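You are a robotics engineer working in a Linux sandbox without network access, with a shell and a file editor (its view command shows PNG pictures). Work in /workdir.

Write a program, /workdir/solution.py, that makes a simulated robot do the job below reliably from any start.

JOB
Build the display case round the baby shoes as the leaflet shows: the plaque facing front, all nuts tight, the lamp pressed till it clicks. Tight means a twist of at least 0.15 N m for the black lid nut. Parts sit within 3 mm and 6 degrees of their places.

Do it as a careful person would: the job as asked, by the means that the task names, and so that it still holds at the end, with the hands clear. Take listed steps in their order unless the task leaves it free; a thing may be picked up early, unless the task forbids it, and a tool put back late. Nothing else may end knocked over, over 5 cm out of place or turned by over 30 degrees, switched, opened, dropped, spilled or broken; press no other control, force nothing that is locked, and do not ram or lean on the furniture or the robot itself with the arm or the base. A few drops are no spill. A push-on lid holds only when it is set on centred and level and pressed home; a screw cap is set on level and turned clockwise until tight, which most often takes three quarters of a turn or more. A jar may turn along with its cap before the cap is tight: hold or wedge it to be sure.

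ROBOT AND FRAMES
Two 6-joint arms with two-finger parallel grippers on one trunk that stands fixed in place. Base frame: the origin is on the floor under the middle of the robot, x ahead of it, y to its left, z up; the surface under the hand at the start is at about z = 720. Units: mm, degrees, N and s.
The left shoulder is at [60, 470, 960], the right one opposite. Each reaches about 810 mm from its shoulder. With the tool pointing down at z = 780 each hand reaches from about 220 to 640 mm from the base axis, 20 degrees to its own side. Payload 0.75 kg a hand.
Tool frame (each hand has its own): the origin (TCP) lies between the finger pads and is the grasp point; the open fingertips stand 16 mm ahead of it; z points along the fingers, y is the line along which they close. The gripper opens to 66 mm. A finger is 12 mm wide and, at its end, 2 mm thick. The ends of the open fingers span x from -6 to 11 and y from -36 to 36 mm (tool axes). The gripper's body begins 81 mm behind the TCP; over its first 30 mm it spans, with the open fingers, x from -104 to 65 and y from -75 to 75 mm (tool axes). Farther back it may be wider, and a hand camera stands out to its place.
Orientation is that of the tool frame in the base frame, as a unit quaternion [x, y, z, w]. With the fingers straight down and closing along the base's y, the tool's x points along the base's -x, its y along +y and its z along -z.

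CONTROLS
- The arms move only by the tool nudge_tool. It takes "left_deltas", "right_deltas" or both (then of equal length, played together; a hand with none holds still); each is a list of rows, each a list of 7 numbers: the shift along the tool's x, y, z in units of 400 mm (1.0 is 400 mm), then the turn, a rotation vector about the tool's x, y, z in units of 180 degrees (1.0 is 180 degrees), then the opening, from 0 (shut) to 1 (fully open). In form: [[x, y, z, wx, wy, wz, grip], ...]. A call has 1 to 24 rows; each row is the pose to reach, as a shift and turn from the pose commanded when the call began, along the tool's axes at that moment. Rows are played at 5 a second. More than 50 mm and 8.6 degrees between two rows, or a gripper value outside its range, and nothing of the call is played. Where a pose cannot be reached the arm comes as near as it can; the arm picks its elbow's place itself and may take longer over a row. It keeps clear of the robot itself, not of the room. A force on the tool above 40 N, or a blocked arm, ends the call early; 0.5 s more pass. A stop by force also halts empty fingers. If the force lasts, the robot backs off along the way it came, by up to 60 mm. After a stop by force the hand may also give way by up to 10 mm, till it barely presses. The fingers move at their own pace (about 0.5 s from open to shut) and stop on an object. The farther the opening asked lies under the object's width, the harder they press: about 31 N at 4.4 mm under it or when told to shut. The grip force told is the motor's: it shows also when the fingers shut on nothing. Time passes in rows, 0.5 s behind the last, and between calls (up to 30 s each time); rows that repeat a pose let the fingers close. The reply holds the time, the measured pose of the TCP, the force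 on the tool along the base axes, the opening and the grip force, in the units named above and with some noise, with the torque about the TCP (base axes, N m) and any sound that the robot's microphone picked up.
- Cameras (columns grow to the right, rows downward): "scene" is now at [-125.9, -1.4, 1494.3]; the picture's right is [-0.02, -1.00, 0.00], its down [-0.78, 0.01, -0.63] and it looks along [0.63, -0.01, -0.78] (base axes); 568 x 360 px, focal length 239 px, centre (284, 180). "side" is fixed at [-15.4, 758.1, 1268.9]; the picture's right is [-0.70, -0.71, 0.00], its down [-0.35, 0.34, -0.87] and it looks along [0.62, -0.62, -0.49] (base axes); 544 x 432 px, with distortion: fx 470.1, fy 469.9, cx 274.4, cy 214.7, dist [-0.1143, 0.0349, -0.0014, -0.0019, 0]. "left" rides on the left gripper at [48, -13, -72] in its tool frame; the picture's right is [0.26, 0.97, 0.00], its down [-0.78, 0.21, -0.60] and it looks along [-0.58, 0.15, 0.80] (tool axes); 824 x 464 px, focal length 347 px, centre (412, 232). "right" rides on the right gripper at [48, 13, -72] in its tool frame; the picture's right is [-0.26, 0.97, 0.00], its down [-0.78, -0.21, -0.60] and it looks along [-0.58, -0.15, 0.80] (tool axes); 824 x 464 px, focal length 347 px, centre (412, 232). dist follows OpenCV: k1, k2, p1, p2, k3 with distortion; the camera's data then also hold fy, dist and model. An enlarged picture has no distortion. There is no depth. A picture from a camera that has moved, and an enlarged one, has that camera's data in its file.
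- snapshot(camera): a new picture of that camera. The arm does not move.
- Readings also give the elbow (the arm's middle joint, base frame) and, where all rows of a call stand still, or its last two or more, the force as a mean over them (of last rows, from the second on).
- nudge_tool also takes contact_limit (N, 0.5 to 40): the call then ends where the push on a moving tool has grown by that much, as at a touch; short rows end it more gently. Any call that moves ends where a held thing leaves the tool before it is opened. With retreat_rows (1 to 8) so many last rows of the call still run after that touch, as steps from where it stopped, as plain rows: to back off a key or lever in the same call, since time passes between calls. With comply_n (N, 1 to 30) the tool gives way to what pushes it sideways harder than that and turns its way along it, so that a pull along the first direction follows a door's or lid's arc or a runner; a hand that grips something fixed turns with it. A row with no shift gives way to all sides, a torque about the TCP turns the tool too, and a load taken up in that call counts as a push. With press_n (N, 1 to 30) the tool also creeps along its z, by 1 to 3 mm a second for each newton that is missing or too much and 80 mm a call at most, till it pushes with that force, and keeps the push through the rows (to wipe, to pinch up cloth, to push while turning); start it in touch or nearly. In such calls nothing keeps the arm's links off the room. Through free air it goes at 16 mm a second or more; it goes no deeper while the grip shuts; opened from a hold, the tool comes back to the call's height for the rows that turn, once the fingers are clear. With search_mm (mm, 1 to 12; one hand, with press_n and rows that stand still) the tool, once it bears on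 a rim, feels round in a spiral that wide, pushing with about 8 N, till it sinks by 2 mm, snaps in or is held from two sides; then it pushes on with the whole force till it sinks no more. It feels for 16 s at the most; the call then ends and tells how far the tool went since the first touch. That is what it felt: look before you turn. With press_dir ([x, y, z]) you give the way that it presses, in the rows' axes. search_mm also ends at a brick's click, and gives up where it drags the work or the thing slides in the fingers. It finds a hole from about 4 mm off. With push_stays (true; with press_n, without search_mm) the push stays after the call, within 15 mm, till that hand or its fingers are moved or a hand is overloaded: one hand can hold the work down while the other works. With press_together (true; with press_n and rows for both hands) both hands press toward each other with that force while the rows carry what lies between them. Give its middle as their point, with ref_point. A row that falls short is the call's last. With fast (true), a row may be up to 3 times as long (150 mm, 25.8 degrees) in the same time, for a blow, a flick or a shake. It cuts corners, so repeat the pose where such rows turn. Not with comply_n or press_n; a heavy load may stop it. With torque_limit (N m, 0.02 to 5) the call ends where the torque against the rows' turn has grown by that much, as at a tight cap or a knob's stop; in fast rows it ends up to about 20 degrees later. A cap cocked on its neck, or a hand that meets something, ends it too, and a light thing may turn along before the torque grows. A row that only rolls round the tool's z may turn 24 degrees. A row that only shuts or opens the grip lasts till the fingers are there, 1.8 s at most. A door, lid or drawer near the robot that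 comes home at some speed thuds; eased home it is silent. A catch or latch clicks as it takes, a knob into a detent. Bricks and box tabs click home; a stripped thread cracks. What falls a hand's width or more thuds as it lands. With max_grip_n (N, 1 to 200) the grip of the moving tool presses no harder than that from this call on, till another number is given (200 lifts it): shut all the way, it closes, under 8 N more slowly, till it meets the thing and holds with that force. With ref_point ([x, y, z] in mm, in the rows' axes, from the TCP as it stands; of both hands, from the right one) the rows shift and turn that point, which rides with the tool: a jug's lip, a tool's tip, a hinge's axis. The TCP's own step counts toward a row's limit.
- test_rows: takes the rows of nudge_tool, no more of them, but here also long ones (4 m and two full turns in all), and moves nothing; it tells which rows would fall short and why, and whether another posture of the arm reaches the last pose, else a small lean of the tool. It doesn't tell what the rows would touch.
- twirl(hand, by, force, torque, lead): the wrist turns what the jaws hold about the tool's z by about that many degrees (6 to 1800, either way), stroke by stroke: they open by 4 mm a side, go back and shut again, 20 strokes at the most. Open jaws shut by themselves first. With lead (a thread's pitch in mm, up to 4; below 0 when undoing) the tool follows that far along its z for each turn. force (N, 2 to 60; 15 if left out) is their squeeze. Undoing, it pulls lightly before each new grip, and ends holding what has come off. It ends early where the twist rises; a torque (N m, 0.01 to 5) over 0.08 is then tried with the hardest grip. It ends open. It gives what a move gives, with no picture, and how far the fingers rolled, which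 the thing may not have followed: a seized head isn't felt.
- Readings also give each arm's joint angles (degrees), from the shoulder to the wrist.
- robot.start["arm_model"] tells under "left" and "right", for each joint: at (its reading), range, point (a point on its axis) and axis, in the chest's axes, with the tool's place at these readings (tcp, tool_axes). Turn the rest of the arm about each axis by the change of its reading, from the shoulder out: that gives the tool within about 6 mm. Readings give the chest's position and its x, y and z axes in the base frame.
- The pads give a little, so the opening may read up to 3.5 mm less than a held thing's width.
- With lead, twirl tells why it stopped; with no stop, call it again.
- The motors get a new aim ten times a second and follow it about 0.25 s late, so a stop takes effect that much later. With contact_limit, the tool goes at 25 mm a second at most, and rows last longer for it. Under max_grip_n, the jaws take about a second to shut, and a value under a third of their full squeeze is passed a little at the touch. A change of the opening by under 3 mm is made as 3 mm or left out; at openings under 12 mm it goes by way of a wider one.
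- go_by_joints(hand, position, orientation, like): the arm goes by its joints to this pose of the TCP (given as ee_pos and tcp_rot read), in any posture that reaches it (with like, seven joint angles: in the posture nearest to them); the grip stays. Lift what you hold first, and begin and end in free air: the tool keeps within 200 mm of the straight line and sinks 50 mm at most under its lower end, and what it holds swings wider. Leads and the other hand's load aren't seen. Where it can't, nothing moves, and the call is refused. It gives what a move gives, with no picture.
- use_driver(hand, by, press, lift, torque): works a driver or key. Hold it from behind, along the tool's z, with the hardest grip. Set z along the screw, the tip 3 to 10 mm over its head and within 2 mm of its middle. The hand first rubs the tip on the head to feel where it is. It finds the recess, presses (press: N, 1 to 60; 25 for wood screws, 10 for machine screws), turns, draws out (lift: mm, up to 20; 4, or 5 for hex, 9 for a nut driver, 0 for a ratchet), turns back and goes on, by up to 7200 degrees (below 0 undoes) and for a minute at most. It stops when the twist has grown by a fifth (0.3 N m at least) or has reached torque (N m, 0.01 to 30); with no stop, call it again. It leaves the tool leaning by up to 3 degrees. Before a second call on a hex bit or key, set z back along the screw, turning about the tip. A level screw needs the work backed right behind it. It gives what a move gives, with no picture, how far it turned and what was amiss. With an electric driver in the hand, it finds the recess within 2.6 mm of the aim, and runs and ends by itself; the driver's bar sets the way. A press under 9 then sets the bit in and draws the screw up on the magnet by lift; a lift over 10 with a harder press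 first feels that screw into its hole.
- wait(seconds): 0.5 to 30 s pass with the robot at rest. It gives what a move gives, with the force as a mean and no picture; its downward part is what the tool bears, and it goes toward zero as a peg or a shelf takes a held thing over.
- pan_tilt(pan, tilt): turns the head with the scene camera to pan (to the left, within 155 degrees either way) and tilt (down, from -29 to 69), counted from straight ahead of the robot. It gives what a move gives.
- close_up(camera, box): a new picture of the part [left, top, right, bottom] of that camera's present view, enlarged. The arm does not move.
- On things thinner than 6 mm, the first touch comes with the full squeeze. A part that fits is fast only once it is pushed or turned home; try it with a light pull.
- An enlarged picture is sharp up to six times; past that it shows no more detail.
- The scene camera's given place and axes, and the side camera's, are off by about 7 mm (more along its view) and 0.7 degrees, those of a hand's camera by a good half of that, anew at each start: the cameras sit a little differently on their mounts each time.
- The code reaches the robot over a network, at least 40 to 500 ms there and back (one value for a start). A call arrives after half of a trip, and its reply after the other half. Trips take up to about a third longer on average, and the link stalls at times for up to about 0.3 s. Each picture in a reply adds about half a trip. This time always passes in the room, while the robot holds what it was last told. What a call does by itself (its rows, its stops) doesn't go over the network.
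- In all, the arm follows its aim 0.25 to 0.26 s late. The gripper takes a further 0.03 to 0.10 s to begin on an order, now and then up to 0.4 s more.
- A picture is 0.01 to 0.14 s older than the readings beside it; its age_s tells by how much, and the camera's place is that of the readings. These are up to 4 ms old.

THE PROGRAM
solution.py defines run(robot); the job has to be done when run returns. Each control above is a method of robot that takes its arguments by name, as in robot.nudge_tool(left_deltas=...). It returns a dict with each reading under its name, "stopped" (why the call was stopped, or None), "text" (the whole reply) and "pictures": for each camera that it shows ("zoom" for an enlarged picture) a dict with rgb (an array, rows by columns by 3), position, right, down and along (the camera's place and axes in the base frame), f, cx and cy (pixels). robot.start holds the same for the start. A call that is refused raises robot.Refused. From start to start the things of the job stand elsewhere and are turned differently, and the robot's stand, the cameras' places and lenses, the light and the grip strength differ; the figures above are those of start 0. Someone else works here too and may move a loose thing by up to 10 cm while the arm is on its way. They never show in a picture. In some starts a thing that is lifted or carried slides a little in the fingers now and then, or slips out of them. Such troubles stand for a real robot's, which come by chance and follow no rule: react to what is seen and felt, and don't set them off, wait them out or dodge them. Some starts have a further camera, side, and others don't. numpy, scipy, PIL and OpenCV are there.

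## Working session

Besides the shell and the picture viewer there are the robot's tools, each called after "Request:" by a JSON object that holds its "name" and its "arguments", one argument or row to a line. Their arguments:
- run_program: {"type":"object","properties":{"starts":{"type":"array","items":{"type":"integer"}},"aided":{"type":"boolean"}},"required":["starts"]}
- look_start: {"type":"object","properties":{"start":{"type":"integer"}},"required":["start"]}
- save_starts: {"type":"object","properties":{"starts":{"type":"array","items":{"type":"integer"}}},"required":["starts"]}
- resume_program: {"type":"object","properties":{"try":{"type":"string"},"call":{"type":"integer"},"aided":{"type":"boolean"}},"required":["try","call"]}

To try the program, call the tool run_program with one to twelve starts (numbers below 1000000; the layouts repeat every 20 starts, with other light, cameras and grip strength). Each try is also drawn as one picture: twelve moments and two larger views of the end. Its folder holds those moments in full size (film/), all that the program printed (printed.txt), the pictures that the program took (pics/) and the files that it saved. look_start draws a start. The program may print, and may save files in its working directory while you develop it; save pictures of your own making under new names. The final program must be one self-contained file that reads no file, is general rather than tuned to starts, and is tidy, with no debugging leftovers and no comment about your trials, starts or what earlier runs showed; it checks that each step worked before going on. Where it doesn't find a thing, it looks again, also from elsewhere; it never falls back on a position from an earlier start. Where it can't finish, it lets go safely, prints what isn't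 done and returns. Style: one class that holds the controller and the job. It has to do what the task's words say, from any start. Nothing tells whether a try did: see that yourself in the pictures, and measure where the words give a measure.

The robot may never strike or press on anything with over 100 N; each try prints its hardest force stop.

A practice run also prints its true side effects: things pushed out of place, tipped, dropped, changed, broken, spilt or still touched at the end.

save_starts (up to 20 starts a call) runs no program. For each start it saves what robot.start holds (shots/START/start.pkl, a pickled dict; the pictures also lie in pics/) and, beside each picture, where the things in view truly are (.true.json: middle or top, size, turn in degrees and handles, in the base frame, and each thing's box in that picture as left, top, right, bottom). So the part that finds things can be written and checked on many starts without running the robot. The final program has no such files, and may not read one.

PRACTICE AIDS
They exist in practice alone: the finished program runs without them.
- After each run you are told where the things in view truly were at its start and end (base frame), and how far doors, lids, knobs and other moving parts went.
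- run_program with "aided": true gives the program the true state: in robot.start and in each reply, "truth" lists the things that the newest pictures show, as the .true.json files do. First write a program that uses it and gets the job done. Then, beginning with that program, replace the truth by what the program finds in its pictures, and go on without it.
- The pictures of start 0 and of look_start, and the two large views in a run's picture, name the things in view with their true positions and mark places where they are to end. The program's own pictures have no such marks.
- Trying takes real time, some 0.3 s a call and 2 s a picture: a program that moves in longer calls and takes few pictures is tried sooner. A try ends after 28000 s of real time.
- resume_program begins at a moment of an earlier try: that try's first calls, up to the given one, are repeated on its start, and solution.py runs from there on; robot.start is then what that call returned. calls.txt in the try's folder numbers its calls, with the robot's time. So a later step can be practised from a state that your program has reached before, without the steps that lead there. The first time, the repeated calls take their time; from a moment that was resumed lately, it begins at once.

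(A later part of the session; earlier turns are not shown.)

```bash
cd /workdir && cat src/i_skills.py
```

```text
    # ------------------------------------------------------------ taking things

    def calibrate(self, arm):
        """Measures the arm against the base, and the camera against the fingers."""
        fingers = node(arm.tool, shift(), kind=kind('fingers', finger_edges(OPEN), [NOTHING], 360, good=0.7))
        toward = unit(np.r_[where(self.base)[:2, 3] - arm.shoulder[:2], 0])
        heading, seen, views = np.arctan2(toward[1], toward[0]) / DEG, 0, []
        self.make_way(arm)
        for back, height, yaw, tilt, arm.opening in ((170, 190, 0, 0, OPEN), (90, 150, 50, -5, 40), (20, 170, 150, -25, 24),
                                                     (110, 150, -55, 10, OPEN)):
            turn = spin(Z, heading + yaw * arm.side) @ spin(Y, -tilt) @ DOWN
            self.travel(arm, frame(where(self.base)[:3, 3] - back * toward + height * Z) @ turn)
            views.append((self.snapshot(arm.camera), finger_edges(arm.gap)))
            seen += self.see_case(views[-1][0])
        views.sort(key=lambda entry: -self.sight(entry[0], fingers, entry[1]).match)
        if sum(self.observe(view, fingers, model=model) for view, model in views) == 0 or seen < 2:
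            raise RuntimeError(f'the {arm.name} hand does not see its fingers and the base')

    def settle(self, arm, goal):
        for _ in range(3):
            if np.linalg.norm(self.miss(arm, goal)[:3]) > 2:
                self.follow(arm, [goal])

    def reach_for(self, arm, thing, grasp, opening, distances):
        """Brings the open fingers round a thing, looking at it from these distances on the way; tells whether it was there.

        A clear pane may not show edge on, so that is left to the fingers to tell.
        """
        def goal(distance):
            return self.within_reach(arm, self.leaned(arm, where(thing) @ grasp) @ shift(z=-distance))

        arm.opening, self.intent = OPEN if thing.parent is None else opening, (arm, goal(0))
        self.travel(arm, goal(distances[0]))
        for distance in distances[1:] + (7,):
            if not self.look(arm, thing)[0] and thing.parent is None and not (thing.kind.pane and thing.kind.clear):
                return False
            arm.opening = opening
            self.move(arm, goal(distance), pace=16)
        self.move(arm, goal(0), pace=8)
        self.settle(arm, goal(0))
        if np.linalg.norm(self.miss(arm, goal(0))[:3]) > 4.5:
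            raise RuntimeError(f'the fingers do not get round the {thing.kind.name}')
        return True

    def squeeze(self, arm, sort, grasp, force=FULL_GRIP):
        """Shuts the fingers; tells whether such a thing is between them."""
        self.set_opening(arm, 0, max_grip_n=force)
        return least_gap(sort) < arm.gap < span(sort, grasp) * 1.45 + 3

    def attach(self, arm, thing, grasp):
        """Takes a thing to be held by the shut fingers, which have drawn it to their middle."""
        off = step_between(shift(), frame(-PAD) @ inverse(where(arm.tool)) @ where(thing) @ grasp @ frame(PAD))
        slopes = self.slopes(arm.tool, thing)[0]
        lengthwise = np.abs(grasp[0, :3]) * np.sqrt(slopes @ self.doubt @ slopes) * thing.kind.pane
        self.note('  closed off', off, 'gap', arm.gap, 'force', arm.reply[arm.name + '_grip_force'], lengthwise)
        thing.parent, thing.pose, arm.held = arm.grip, frame(-PAD) @ inverse(grasp), thing
        arm.grip.pose = nudged(frame(PAD), off * [1, 0, 1, 0, 1, 0])
        self.admit(thing, np.zeros(6))
        self.admit(arm.grip, [*np.maximum([1.0, 0.4, 1.0], lengthwise), 1 + 30 * abs(grasp[2, 1]), 2.0, 1.0 if thing.kind.period else 0.1])

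    def pick(self, plan):
        """Takes a thing and lifts it; at a flat one the fingertips go down until they touch the floor."""
        arm, thing, sort = plan.arm, plan.thing, plan.thing.kind
        above, deeper = sort.height - plan.grasp[2, 3] + 28, 2.5 * (span(sort, plan.grasp) != sort.width)
        grasp = frame(-deeper * where(thing)[2, :3]) @ plan.grasp
        self.make_way(arm)
        if not (self.reach_for(arm, thing, grasp, plan.opening, (above + 45, above)) and self.squeeze(arm, sort, grasp)):
            self.give_up_on(thing)
            raise RuntimeError(f'the {sort.name} is not where it was')
        if thing.home is None:
            thing.home = where(thing)
        self.attach(arm, thing, plan.grasp)
        self.move(arm, self.within_reach(arm, shift(z=35) @ where(arm.tool)), pace=10)
        self.look(arm, thing)

    def withdraw(self, arm, distance):
        """Opens the fingers where they press on something, and draws them back this far or until they have room to open wide."""
        if arm.opening < arm.gap - 1.5:
            self.set_opening(arm, arm.gap + 10)
        hand, obstacles = np.vstack([hand_solids(gap, -arm.side) for gap in (OPEN / 2, OPEN)]), self.obstacles()
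        poses = [self.within_reach(arm, where(arm.tool) @ shift(z=-distance - more)) for more in range(0, 73, 12)]
        self.move(arm, next((pose for pose in poses if clearance(apply(pose, hand), obstacles) > 5), poses[0]), pace=16, learn=False)

    def pass_on(self, giver, passing):
        taker, thing = passing.arm, giver.held
        self.travel(giver, passing.meeting @ self.in_hand(giver))
        self.study(giver, thing)
        self.reach_for(taker, thing, passing.grasp, opening_for(thing.kind, passing.grasp), (60, 35))
        if not self.squeeze(taker, thing.kind, passing.grasp):
            raise RuntimeError(f'the {taker.name} hand missed the {thing.kind.name}')
        self.attach(taker, thing, passing.grasp)
        giver.held = None
        self.set_opening(giver, giver.gap + 20)
        self.withdraw(giver, 60)
        self.make_way(taker)
        self.look(taker, thing)

    # ------------------------------------------------------------ putting things in

    def in_hand(self, arm):
        """The tool's pose in the frame of the thing that it holds."""
        return inverse(arm.grip.pose @ arm.held.pose)

    def carrying(self, arm, pose):
        """The tool's pose when the thing that it holds has this pose in the base's frame."""
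        return where(self.base) @ pose @ self.in_hand(arm)

    def on_base(self, thing):
        return inverse(where(self.base)) @ where(thing)

    def offset(self, thing, seat):
        """The step from a seat to where the thing's middle is, in the base's axes."""
        middle = frame(seat[:3, 3] + thing.kind.height / 2 * Z)
        return step_between(middle, self.on_base(thing) @ inverse(seat) @ middle)

    def guided(self, spot, seat):
        """The seat, moved as far as the parts that form its opening lie off their own."""
        if not spot.guides:
            return seat
        level = seat[2, 3] + spot.depth
        meant = np.array([np.r_[guide.seats[0, :2, 3], level] for guide in spot.guides])
        found = np.array([apply(self.on_base(guide.thing), Z * (level - guide.seats[0, 2, 3])) for guide in spot.guides])
        turn = np.cross(unit(meant[0] - meant[-1]), unit(found[0] - found[-1]))[2]
        return shift(*(found - meant).mean(0)[:2]) @ seat @ frame(turn=Z * turn)

    def touched(self, arm):
        """Allows for what may have given way at a touch."""
        self.loosen(self.base, [0.3, 0.3, 0, 0, 0, 0.15])
        self.loosen(arm.grip, [0.15, 0, 0.15, 0.1, 1.8 if arm.held.kind.pane else 0.6, 0.1])
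        for guide in self.other(arm).watched[1:]:
            self.loosen(guide, [0.1, 0.1, 0.1, 0.15, 0.15, 0.6])

    def watch(self, arm, guides):
        """Turns the other hand's camera on the face of the held pane, which its own hand sees only edge on."""
        other, pane = self.other(arm), arm.held
        half = pane.kind.solids[..., 0].max()
        points = apply(where(pane), list(itertools.product((-half, half), (0,), (-84, -54, -24, 16))))
        stand = self.vantage([other], points, [side * where(pane)[:3, 1] + Z / 2 for side in (1, -1)], arm)
        self.note('  watch', stand and (apply(inverse(where(pane)) @ stand.pose, other.camera.pose[:3, 3]), stand.pose[:3, 3]))
        if stand is not None:
            other.opening = OPEN
            self.travel(other, stand.pose)
            self.look(other, pane)
            other.watched = [pane] + guides

    def feel_in(self, arm, up, down, feet, spread, pivot=(0, 0, 0)):
        """Lowers the held thing from the pose up to the pose down until its feet go in; tells whether they did.

        Each try is made where the opening most likely lies, given where the feet have met its rim so far. spread is the
        doubt about the opening, as a shift along the thing's x and y and a turn about the pivot.
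        """
        thing, feet = arm.held, np.array(feet, float)
        about = up @ frame(pivot)
        draws = np.random.default_rng(0).normal(size=(300, 3)) * spread * np.repeat([1, 2], 150)[:, None]
        guesses = [about @ shift(x, y) @ spin(Z, yaw) @ inverse(about) for x, y, yaw in np.vstack([np.zeros(3), draws])]
        openings = np.array([apply(guess @ down, feet)[:, :2] for guess in guesses])
        near = np.exp(-np.linalg.norm(openings[:, None] - openings, axis=3).max(2) ** 2 / thing.kind.play ** 2 / 2)
        odds, sunk = np.ones(len(guesses)), apply(down, feet)[:, 2].mean() + 2.6
        for attempt in range(12):
            aside = guesses[(near @ odds).argmax() if attempt else 0]
            self.follow(arm, [self.carrying(arm, shift(z=2.5) @ aside @ up)], learn=attempt == 0)
            self.follow(arm, [self.carrying(arm, aside @ up)])
            self.follow(arm, self.line(self.carrying(arm, aside @ up), self.carrying(arm, aside @ down), 3), learn=False)
            self.touched(arm)
            if thing.kind.pane or attempt % 4 == 3:
                self.study(arm, thing)
            landed = apply(self.on_base(thing), feet)
            self.note('  hop', attempt, 'aim', (apply(aside @ down, feet) - apply(down, feet))[0, :2], 'landed', (landed - apply(down, feet)).ravel(), 'F', arm.reply[arm.name + '_force'], 'grip', step_between(frame(PAD), arm.grip.pose))
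            if landed[:, 2].mean() < sunk:
                return True
            odds *= 1 - 0.85 * np.exp(-(np.linalg.norm(openings - landed[:, :2], axis=2).max(1) / thing.kind.play) ** 4)
        return False

    def feel_in_level(self, arm, seat, mouth):
        feet = arm.held.kind.feet
        yaw = 0.5 / np.abs(feet).max() / DEG if len(feet) > 1 else 0
        return self.feel_in(arm, shift(z=mouth + 2) @ seat, shift(z=mouth - 4.5) @ seat, feet, [0.5, 0.5, yaw])

    def feel_in_by_ends(self, arm, seat, mouth):
        """Puts one corner of a pane into its groove, holds it in there and lowers the other."""
        half = arm.held.kind.solids[..., 0].max()

        def leaning(end, along, height, rise):
            return seat @ shift(end * half + end * along, 0, mouth + height) @ spin(Y, end * rise / (2 * half) / DEG) @ shift(-end * half)

        end = min((1, -1), key=lambda end: self.strain(arm, self.carrying(arm, leaning(end, 0, 4, 10))))
        first, second = (end * half, 0, 0), (-end * half, 0, 0)
        return (self.feel_in(arm, leaning(end, -1.0, 2, 10), leaning(end, -1.0, -5, 10), [first], [0.3, 0.6, 0])
                and self.feel_in(arm, leaning(end, 1.0, -6, 8.5), leaning(end, 1.0, -6, 0), [second], [0, 0, 0.35 / half / DEG], first))

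    def lower(self, arm, seat, height, floor):
        """Lowers the held thing in steps to this height over its seat, or onto the floor; tells whether it came along."""
        thing, now = arm.held, self.offset(arm.held, seat)[2]
        for goal in np.linspace(now, height, int(np.ceil(max(now - height, 1) / 14)) + 1)[1:]:
            for push in (0, 5):
                self.move(arm, self.carrying(arm, shift(z=goal - push) @ seat), pace=6, learn=False)
                self.touched(arm)
                if thing.kind.pane or push:
                    self.study(arm, thing)
                self.note('  lower', goal - push, self.offset(thing, seat), 'F', arm.reply[arm.name + '_force'])
                if self.offset(thing, seat)[2] < max(goal + 3.5, floor + 2.5):
                    break
            else:
                return False
        return True

    def draw_up(self, arm, seat, height):
        """Lifts the held thing straight up, as out of an opening, if it is well below this height over its seat."""
        rise = height - self.offset(arm.held, seat)[2]
        if rise > 6:
            self.move(arm, self.within_reach(arm, shift(z=rise) @ where(arm.tool)), pace=8, learn=False)

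    def measure(self, arm, spot):
        """Looks at the held thing and its place."""
        self.study(arm, *[guide.thing for guide in spot.guides], arm.held)
        if spot.mouths and not self.base.seen:
            raise RuntimeError('the base is not where it was')

    def hover(self, arm, spot, seat, height):
        """Holds the thing this high over its seat and measures it there."""
        self.draw_up(arm, seat, height - 4)
        self.move(arm, self.within_reach(arm, self.carrying(arm, shift(z=height) @ seat)), pace=8)
        self.measure(arm, spot)

    def feed(self, arm, spot, seat):
        """Brings the held thing from above its seat down through each opening."""
        thing, by_ends = arm.held, len(spot.guides) == 2
        if by_ends:
            self.watch(arm, [guide.thing for guide in spot.guides])
        self.hover(arm, spot, seat, spot.depth + (16 if by_ends else 10))
        if not spot.mouths and not self.lower(arm, seat, -2.5, 4):
            raise RuntimeError(f'something is in the way of the {thing.kind.name}')
        for mouth, height in zip(spot.mouths, [mouth + 5 for mouth in spot.mouths[1:]] + [spot.rest - 2.5]):
            for attempt in range(4):
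                if attempt or by_ends or mouth < spot.depth:
                    self.hover(arm, spot, seat, mouth + 8)
                feel_in = self.feel_in_by_ends if by_ends else self.feel_in_level
                if feel_in(arm, self.guided(spot, seat), mouth) and self.lower(arm, seat, height, spot.rest):
                    break
                if not by_ends and abs(self.offset(thing, seat)[2] - mouth) < 4:
                    mouth = self.offset(thing, seat)[2]
            else:
                raise RuntimeError(f'the {thing.kind.name} does not go in')
        self.note('seated', self.offset(thing, seat))

    def insert(self, arm, spot, seat):
        """Brings the held thing into its seat, or else leaves it held clear above."""
        self.intent = arm, self.carrying(arm, seat)
        self.travel(arm, self.carrying(arm, shift(z=spot.depth + 30) @ seat))
        self.measure(arm, spot)
        try:
            self.feed(arm, spot, seat)
        except RuntimeError:
            if arm.held is not None:
                self.draw_up(arm, seat, spot.depth + 18)
            raise

    def release(self, arm):
        """Takes the push off the held thing, lets it go, draws back and looks where it stays."""
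        self.send(arm, [self.aim_for(arm, arm.joints, np.zeros(6))] * 2)
        thing, depth, arm.held = arm.held, arm.held.kind.height - self.in_hand(arm)[2, 3], None
        thing.parent, thing.pose = self.base, self.on_base(thing)
        self.admit(thing, [1, 1, 1, thing.kind.rocks, 1, 1.5])
        self.withdraw(arm, depth + 36)
        self.set_opening(arm, max(arm.opening, 40))
        self.loosen(self.base, [0.5, 0.5, 0, 0, 0, 0.3])
        return self.study(arm, thing)[0]

    def sits(self, thing, spot):
        """Whether a thing lies in its place; a pane that is in line with its grooves cannot be off along them."""
        off = min((self.offset(thing, seat) for seat in spot.seats), key=lambda off: abs(off[5]))
        self.note('released', off)
        aside = abs(off[:2] @ spot.seats[0, :2, 1]) if spot.kind.pane else np.hypot(*off[:2])
        return aside < 3.5 and off[2] < spot.rest + spot.kind.snug and np.hypot(*off[3:5]) < 4.5 and (abs(off[5]) < 6 or not spot.kind.period)

    def level(self, thing, seat):
        """Takes a released thing to lie flat at the height of this seat."""
        thing.pose = shift(*thing.pose[:2, 3], seat[2, 3]) @ spin(Z, yaw_of(thing.pose))
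        self.admit(thing, [1, 1, 0.3, 0.2, 0.2, 1])

    def leave_loose(self, thing):
        thing.parent, thing.pose = None, where(thing)
        self.admit(thing, [1.5, 1.5, 0.7, 0.7, 0.7, 2])

    def set_aside(self, arm):
        """Puts the held thing back in its stand, or else on the nearest free spot."""
        thing, sort, obstacles = arm.held, arm.held.kind, self.obstacles(arm.held)
        poses = sorted(self.free_spots(thing), key=lambda pose: np.linalg.norm(pose[:3, 3] - where(thing)[:3, 3]))
        spots = [self.resting_place(sort, thing.home, sort.stand_solids[..., 2].max())] if len(sort.stand_solids) else []
        spots += [self.resting_place(sort, pose @ spin(Z, turn)) for pose in poses for turn in (0, 180)]
        options = ((spot, seat) for spot in spots for seat in spot.seats for tool in [self.carrying(arm, seat)]
                   if self.strain(arm, np.array([tool, shift(z=30) @ tool])).max() < 2
                   and self.crowding(arm, [tool], arm.gap + 9, obstacles) < np.inf)
        for spot, seat in itertools.islice(options, 3):
            try:
                self.insert(arm, spot, seat)
                break
            except RuntimeError:
                if arm.held is None:
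                    raise
        else:
            self.lower(arm, self.on_base(thing), -200, -200)
        self.release(arm)
        self.leave_loose(thing)

    # ------------------------------------------------------------ the job

    def loose_things(self, *sorts):
        """The things of these kinds that are not built in yet, after a look for those that are lost."""
        def loose():
            return [thing for thing in self.things if thing.parent is None and any(thing.kind is sort for sort in sorts)]

        if not loose() or not all(thing.sought for thing in self.lost):
            self.search()
        return loose()

    def carry(self, plan):
        """Takes a thing to the plan's place and lets it go there."""
        arm, thing = plan.arm, plan.thing
        self.pick(plan)
        if plan.passing is not None:
            self.pass_on(arm, plan.passing)
            arm = plan.passing.arm
        self.insert(arm, plan.spot, plan.seat)
        if not self.release(arm) and not self.still_there(thing):
            self.lose(thing)
            raise RuntimeError(f'the {thing.kind.name} is gone from where it was put')

    def park_thing(self, plan):
        self.carry(plan)
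        self.level(plan.thing, plan.seat)
        self.leave_loose(plan.thing)

    def clear_site(self):
        """Moves the small parts that the case would wall in."""
        for thing in self.loose_things(NUT, LAMP):
            if self.walled_in(thing) and (plan := self.escape_plan(thing)):
                self.note('ESCAPE', plan.arm.name, plan.cost, plan.seat[:3, 3])
                self.park_thing(plan)

    def fill(self, spot):
        """Brings a part to its place, by way of a resting place or the other hand where it has to."""
        for _ in range(4):
            things = self.loose_things(spot.kind)
            plan = self.plan(things, spot)
            if plan is None:
                for thing in things:
                    self.give_up_on(thing)
                break
            if plan.spot is not spot:
                self.park_thing(plan)
                continue
            self.carry(plan)
            if not self.sits(plan.thing, spot):
                self.leave_loose(plan.thing)
                raise RuntimeError(f'the {spot.kind.name} does not sit in its place')
            if spot.kind is LID:
                self.level(plan.thing, plan.seat)
            spot.thing = plan.thing
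            return
        raise RuntimeError(f'no {spot.kind.name} is found within reach')

    def tighten(self, spot):
        """Screws a nut down in long strokes until it resists, and then in short ones until the twist stays high.

        The fingers shut gently, since a jolt may tip the plaque, and they hold the nut down until its thread has caught.
        """
        nut, plan = spot.thing, self.turning_plan(spot)
        if plan is None:
            raise RuntimeError('no hand can turn the nut')
        arm, grasps, opening = plan.arm, plan.grasps, NUT.width + 12
        self.note('TURN', arm.name, 'tilt', -np.degrees(np.arcsin(np.hypot(*grasps[0][:2, 2]))), 'rows', len(grasps) - 1)
        self.make_way(arm)
        stroke, resists, twists = None, False, []
        while spot.turned < 3000:
            nut.pose = shift(z=spot.rest) @ spot.seats[0]
            self.admit(nut, [0.3, 0.3, 0.7, 0.2, 0.2, 0])
            if stroke is None:
                self.reach_for(arm, nut, grasps[0], opening, (45, 25))
            else:
                self.follow(arm, list(where(nut) @ stroke[-2::-1]))
                self.look(arm, nut)
                self.settle(arm, where(nut) @ grasps[0])
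            if not self.squeeze(arm, NUT, grasps[0], GENTLE_GRIP):
                raise RuntimeError('the fingers missed the nut')
            stroke, before = grasps[:4] if resists else grasps, where(arm.tool)
            held_down = shift(z=min(before[2, 3] - (where(nut) @ stroke[0])[2, 3], 0) - 4) if spot.turned < 200 else shift()
            reply = self.follow(arm, list(held_down @ where(nut) @ stroke[1:]), learn=False, max_grip_n=FULL_GRIP,
                                torque_limit=1.0 if resists else 0.2)
            angle, twist = max((30 - yaw_of(where(arm.tool) @ inverse(before))) % 360 - 30, 1), reply[arm.name + '_torque'][2]
            self.note('  stroke', angle, spot.turned, 'z', self.offset(nut, spot.seats[0]), 'gap', arm.gap, arm.reply[arm.name + '_force'], arm.reply[arm.name + '_torque'], reply['stopped'])
            spot.turned, spot.rest = spot.turned + max(angle, 30), max(spot.rest - angle / 360, 0)
            twists = twists + [twist] if resists else []
            resists = 'torque' in (reply['stopped'] or '') or twist > (0.13 if resists else 0.19)
            tight = resists and len(twists) >= (2 if spot.rest < 0.7 else 8) and np.mean(twists[-2:]) > (0.18 if len(twists) < 8 else 0.13)
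            self.loosen(self.base, [0.2, 0.2, 0, 0, 0, 0.15])
            self.set_opening(arm, opening)
            if tight or reply['stopped']:
                stroke = None
                self.withdraw(arm, 40)
                self.loosen(self.base, [1.5, 1.5, 0, 0, 0, 0.7])
                self.study(arm, nut)
            if tight:
                return
        raise RuntimeError('the nut does not get tight')

    def press(self, spot):
        """Presses the lamp with the shut fingertips, harder each time, until its click has been heard."""
        lamp = spot.thing
        touches = np.array([shift(z=LAMP.height) @ spin(Z, turn) @ spin(Y, -tilt) @ DOWN @ shift(-PAD[0], 0, -16)
                            for turn in range(0, 360, 15) for tilt in range(-45, 1, 5)])
        poses = frame(where(lamp)[:3, 3]) @ touches
        costs = np.array([np.maximum(self.strain(arm, poses), self.strain(arm, shift(z=25) @ poses)) for arm in self.arms])
        side, index = np.unravel_index(np.argmin(costs + 8 * (1 + touches[:, 2, 2])), costs.shape)
        arm = self.arms[side]

        def touch(height):
            return frame(where(lamp)[:3, 3] + height * Z) @ touches[index]

        self.make_way(arm)
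        arm.opening, self.intent = 0, (arm, touch(0))
        self.travel(arm, touch(25))
        self.study(arm, lamp)
        self.move(arm, touch(4), touch(0), pace=5)
        for push in (8, 14, 20, 26, 32):
            self.send(arm, [self.aim_for(arm, self.joints_for(arm, touch(-2)), np.eye(6)[1], push)] * 3)
            self.note('  press', push, self.miss(arm, touch(0)), arm.reply[arm.name + '_force'], 'clicks', self.clicks)
            if self.clicks and push >= 20:
                break
        self.move(arm, touch(35), pace=6, learn=False)
        if not self.clicks:
            raise RuntimeError('the lamp does not click')

    def free_hands(self):
        """Draws the empty hands back, and sets down what a hand holds."""
        for arm in self.arms:
            if arm.held is None and not arm.parked:
                self.withdraw(arm, 45)
        for arm in self.arms:
            if arm.held is not None:
                self.make_way(arm)
                self.regain_base()
                self.set_aside(arm)

    def persist(self, work, *arguments, tries=8):
        """Does a piece of work; after a setback it begins again, and shuns the pose that it was making for."""
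        for attempt in range(tries):
            try:
                self.intent = None
                if attempt:
                    self.free_hands()
                    if not self.regain_base():
                        raise RuntimeError('the base is not in sight')
                return work(*arguments)
            except (RuntimeError, self.robot.Refused) as error:
                setback = error
                print(f'Setback: {setback}.')
                self.note('SETBACK', setback)
                self.loosen(self.base, [2, 2, 0, 0, 0, 1])
                if self.intent is not None:
                    self.intent[0].shunned.append(self.intent[1])
        raise RuntimeError(setback)

    def complete(self, spot):
        """Fills a place and fastens its part; a part that has come off since an earlier attempt is fetched anew."""
        if spot.thing is not None and not self.still_there(spot.thing):
            self.lose(spot.thing)
            spot.thing = None
        if spot.thing is None:
            self.clicks, spot.turned, spot.rest = 0, 0.0, spot.proud
            self.fill(spot)
        if spot.kind is NUT:
            self.tighten(spot)
        if spot.kind is LAMP:
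            self.press(spot)
        spot.done = True

    def stand_clear(self):
        self.free_hands()
        for arm in self.arms:
            self.park(arm)

    def build(self):
        spots = [spot for step in self.steps for spot in step]
        try:
            self.survey()
            for arm in self.arms:
                self.persist(self.calibrate, arm, tries=2)
            self.persist(self.clear_site)
            for spot in spots:
                self.persist(self.complete, spot)
        except (RuntimeError, self.robot.Refused) as error:
            print(f'Giving up: {error}.')
        try:
            self.persist(self.stand_clear, tries=3)
        except RuntimeError:
            print('The hands could not be drawn clear.')
        undone = [spot.kind.name for spot in spots if not spot.done]
        print('Not done: ' + ', '.join(undone) + '.' if undone else 'The display case is built.')
```

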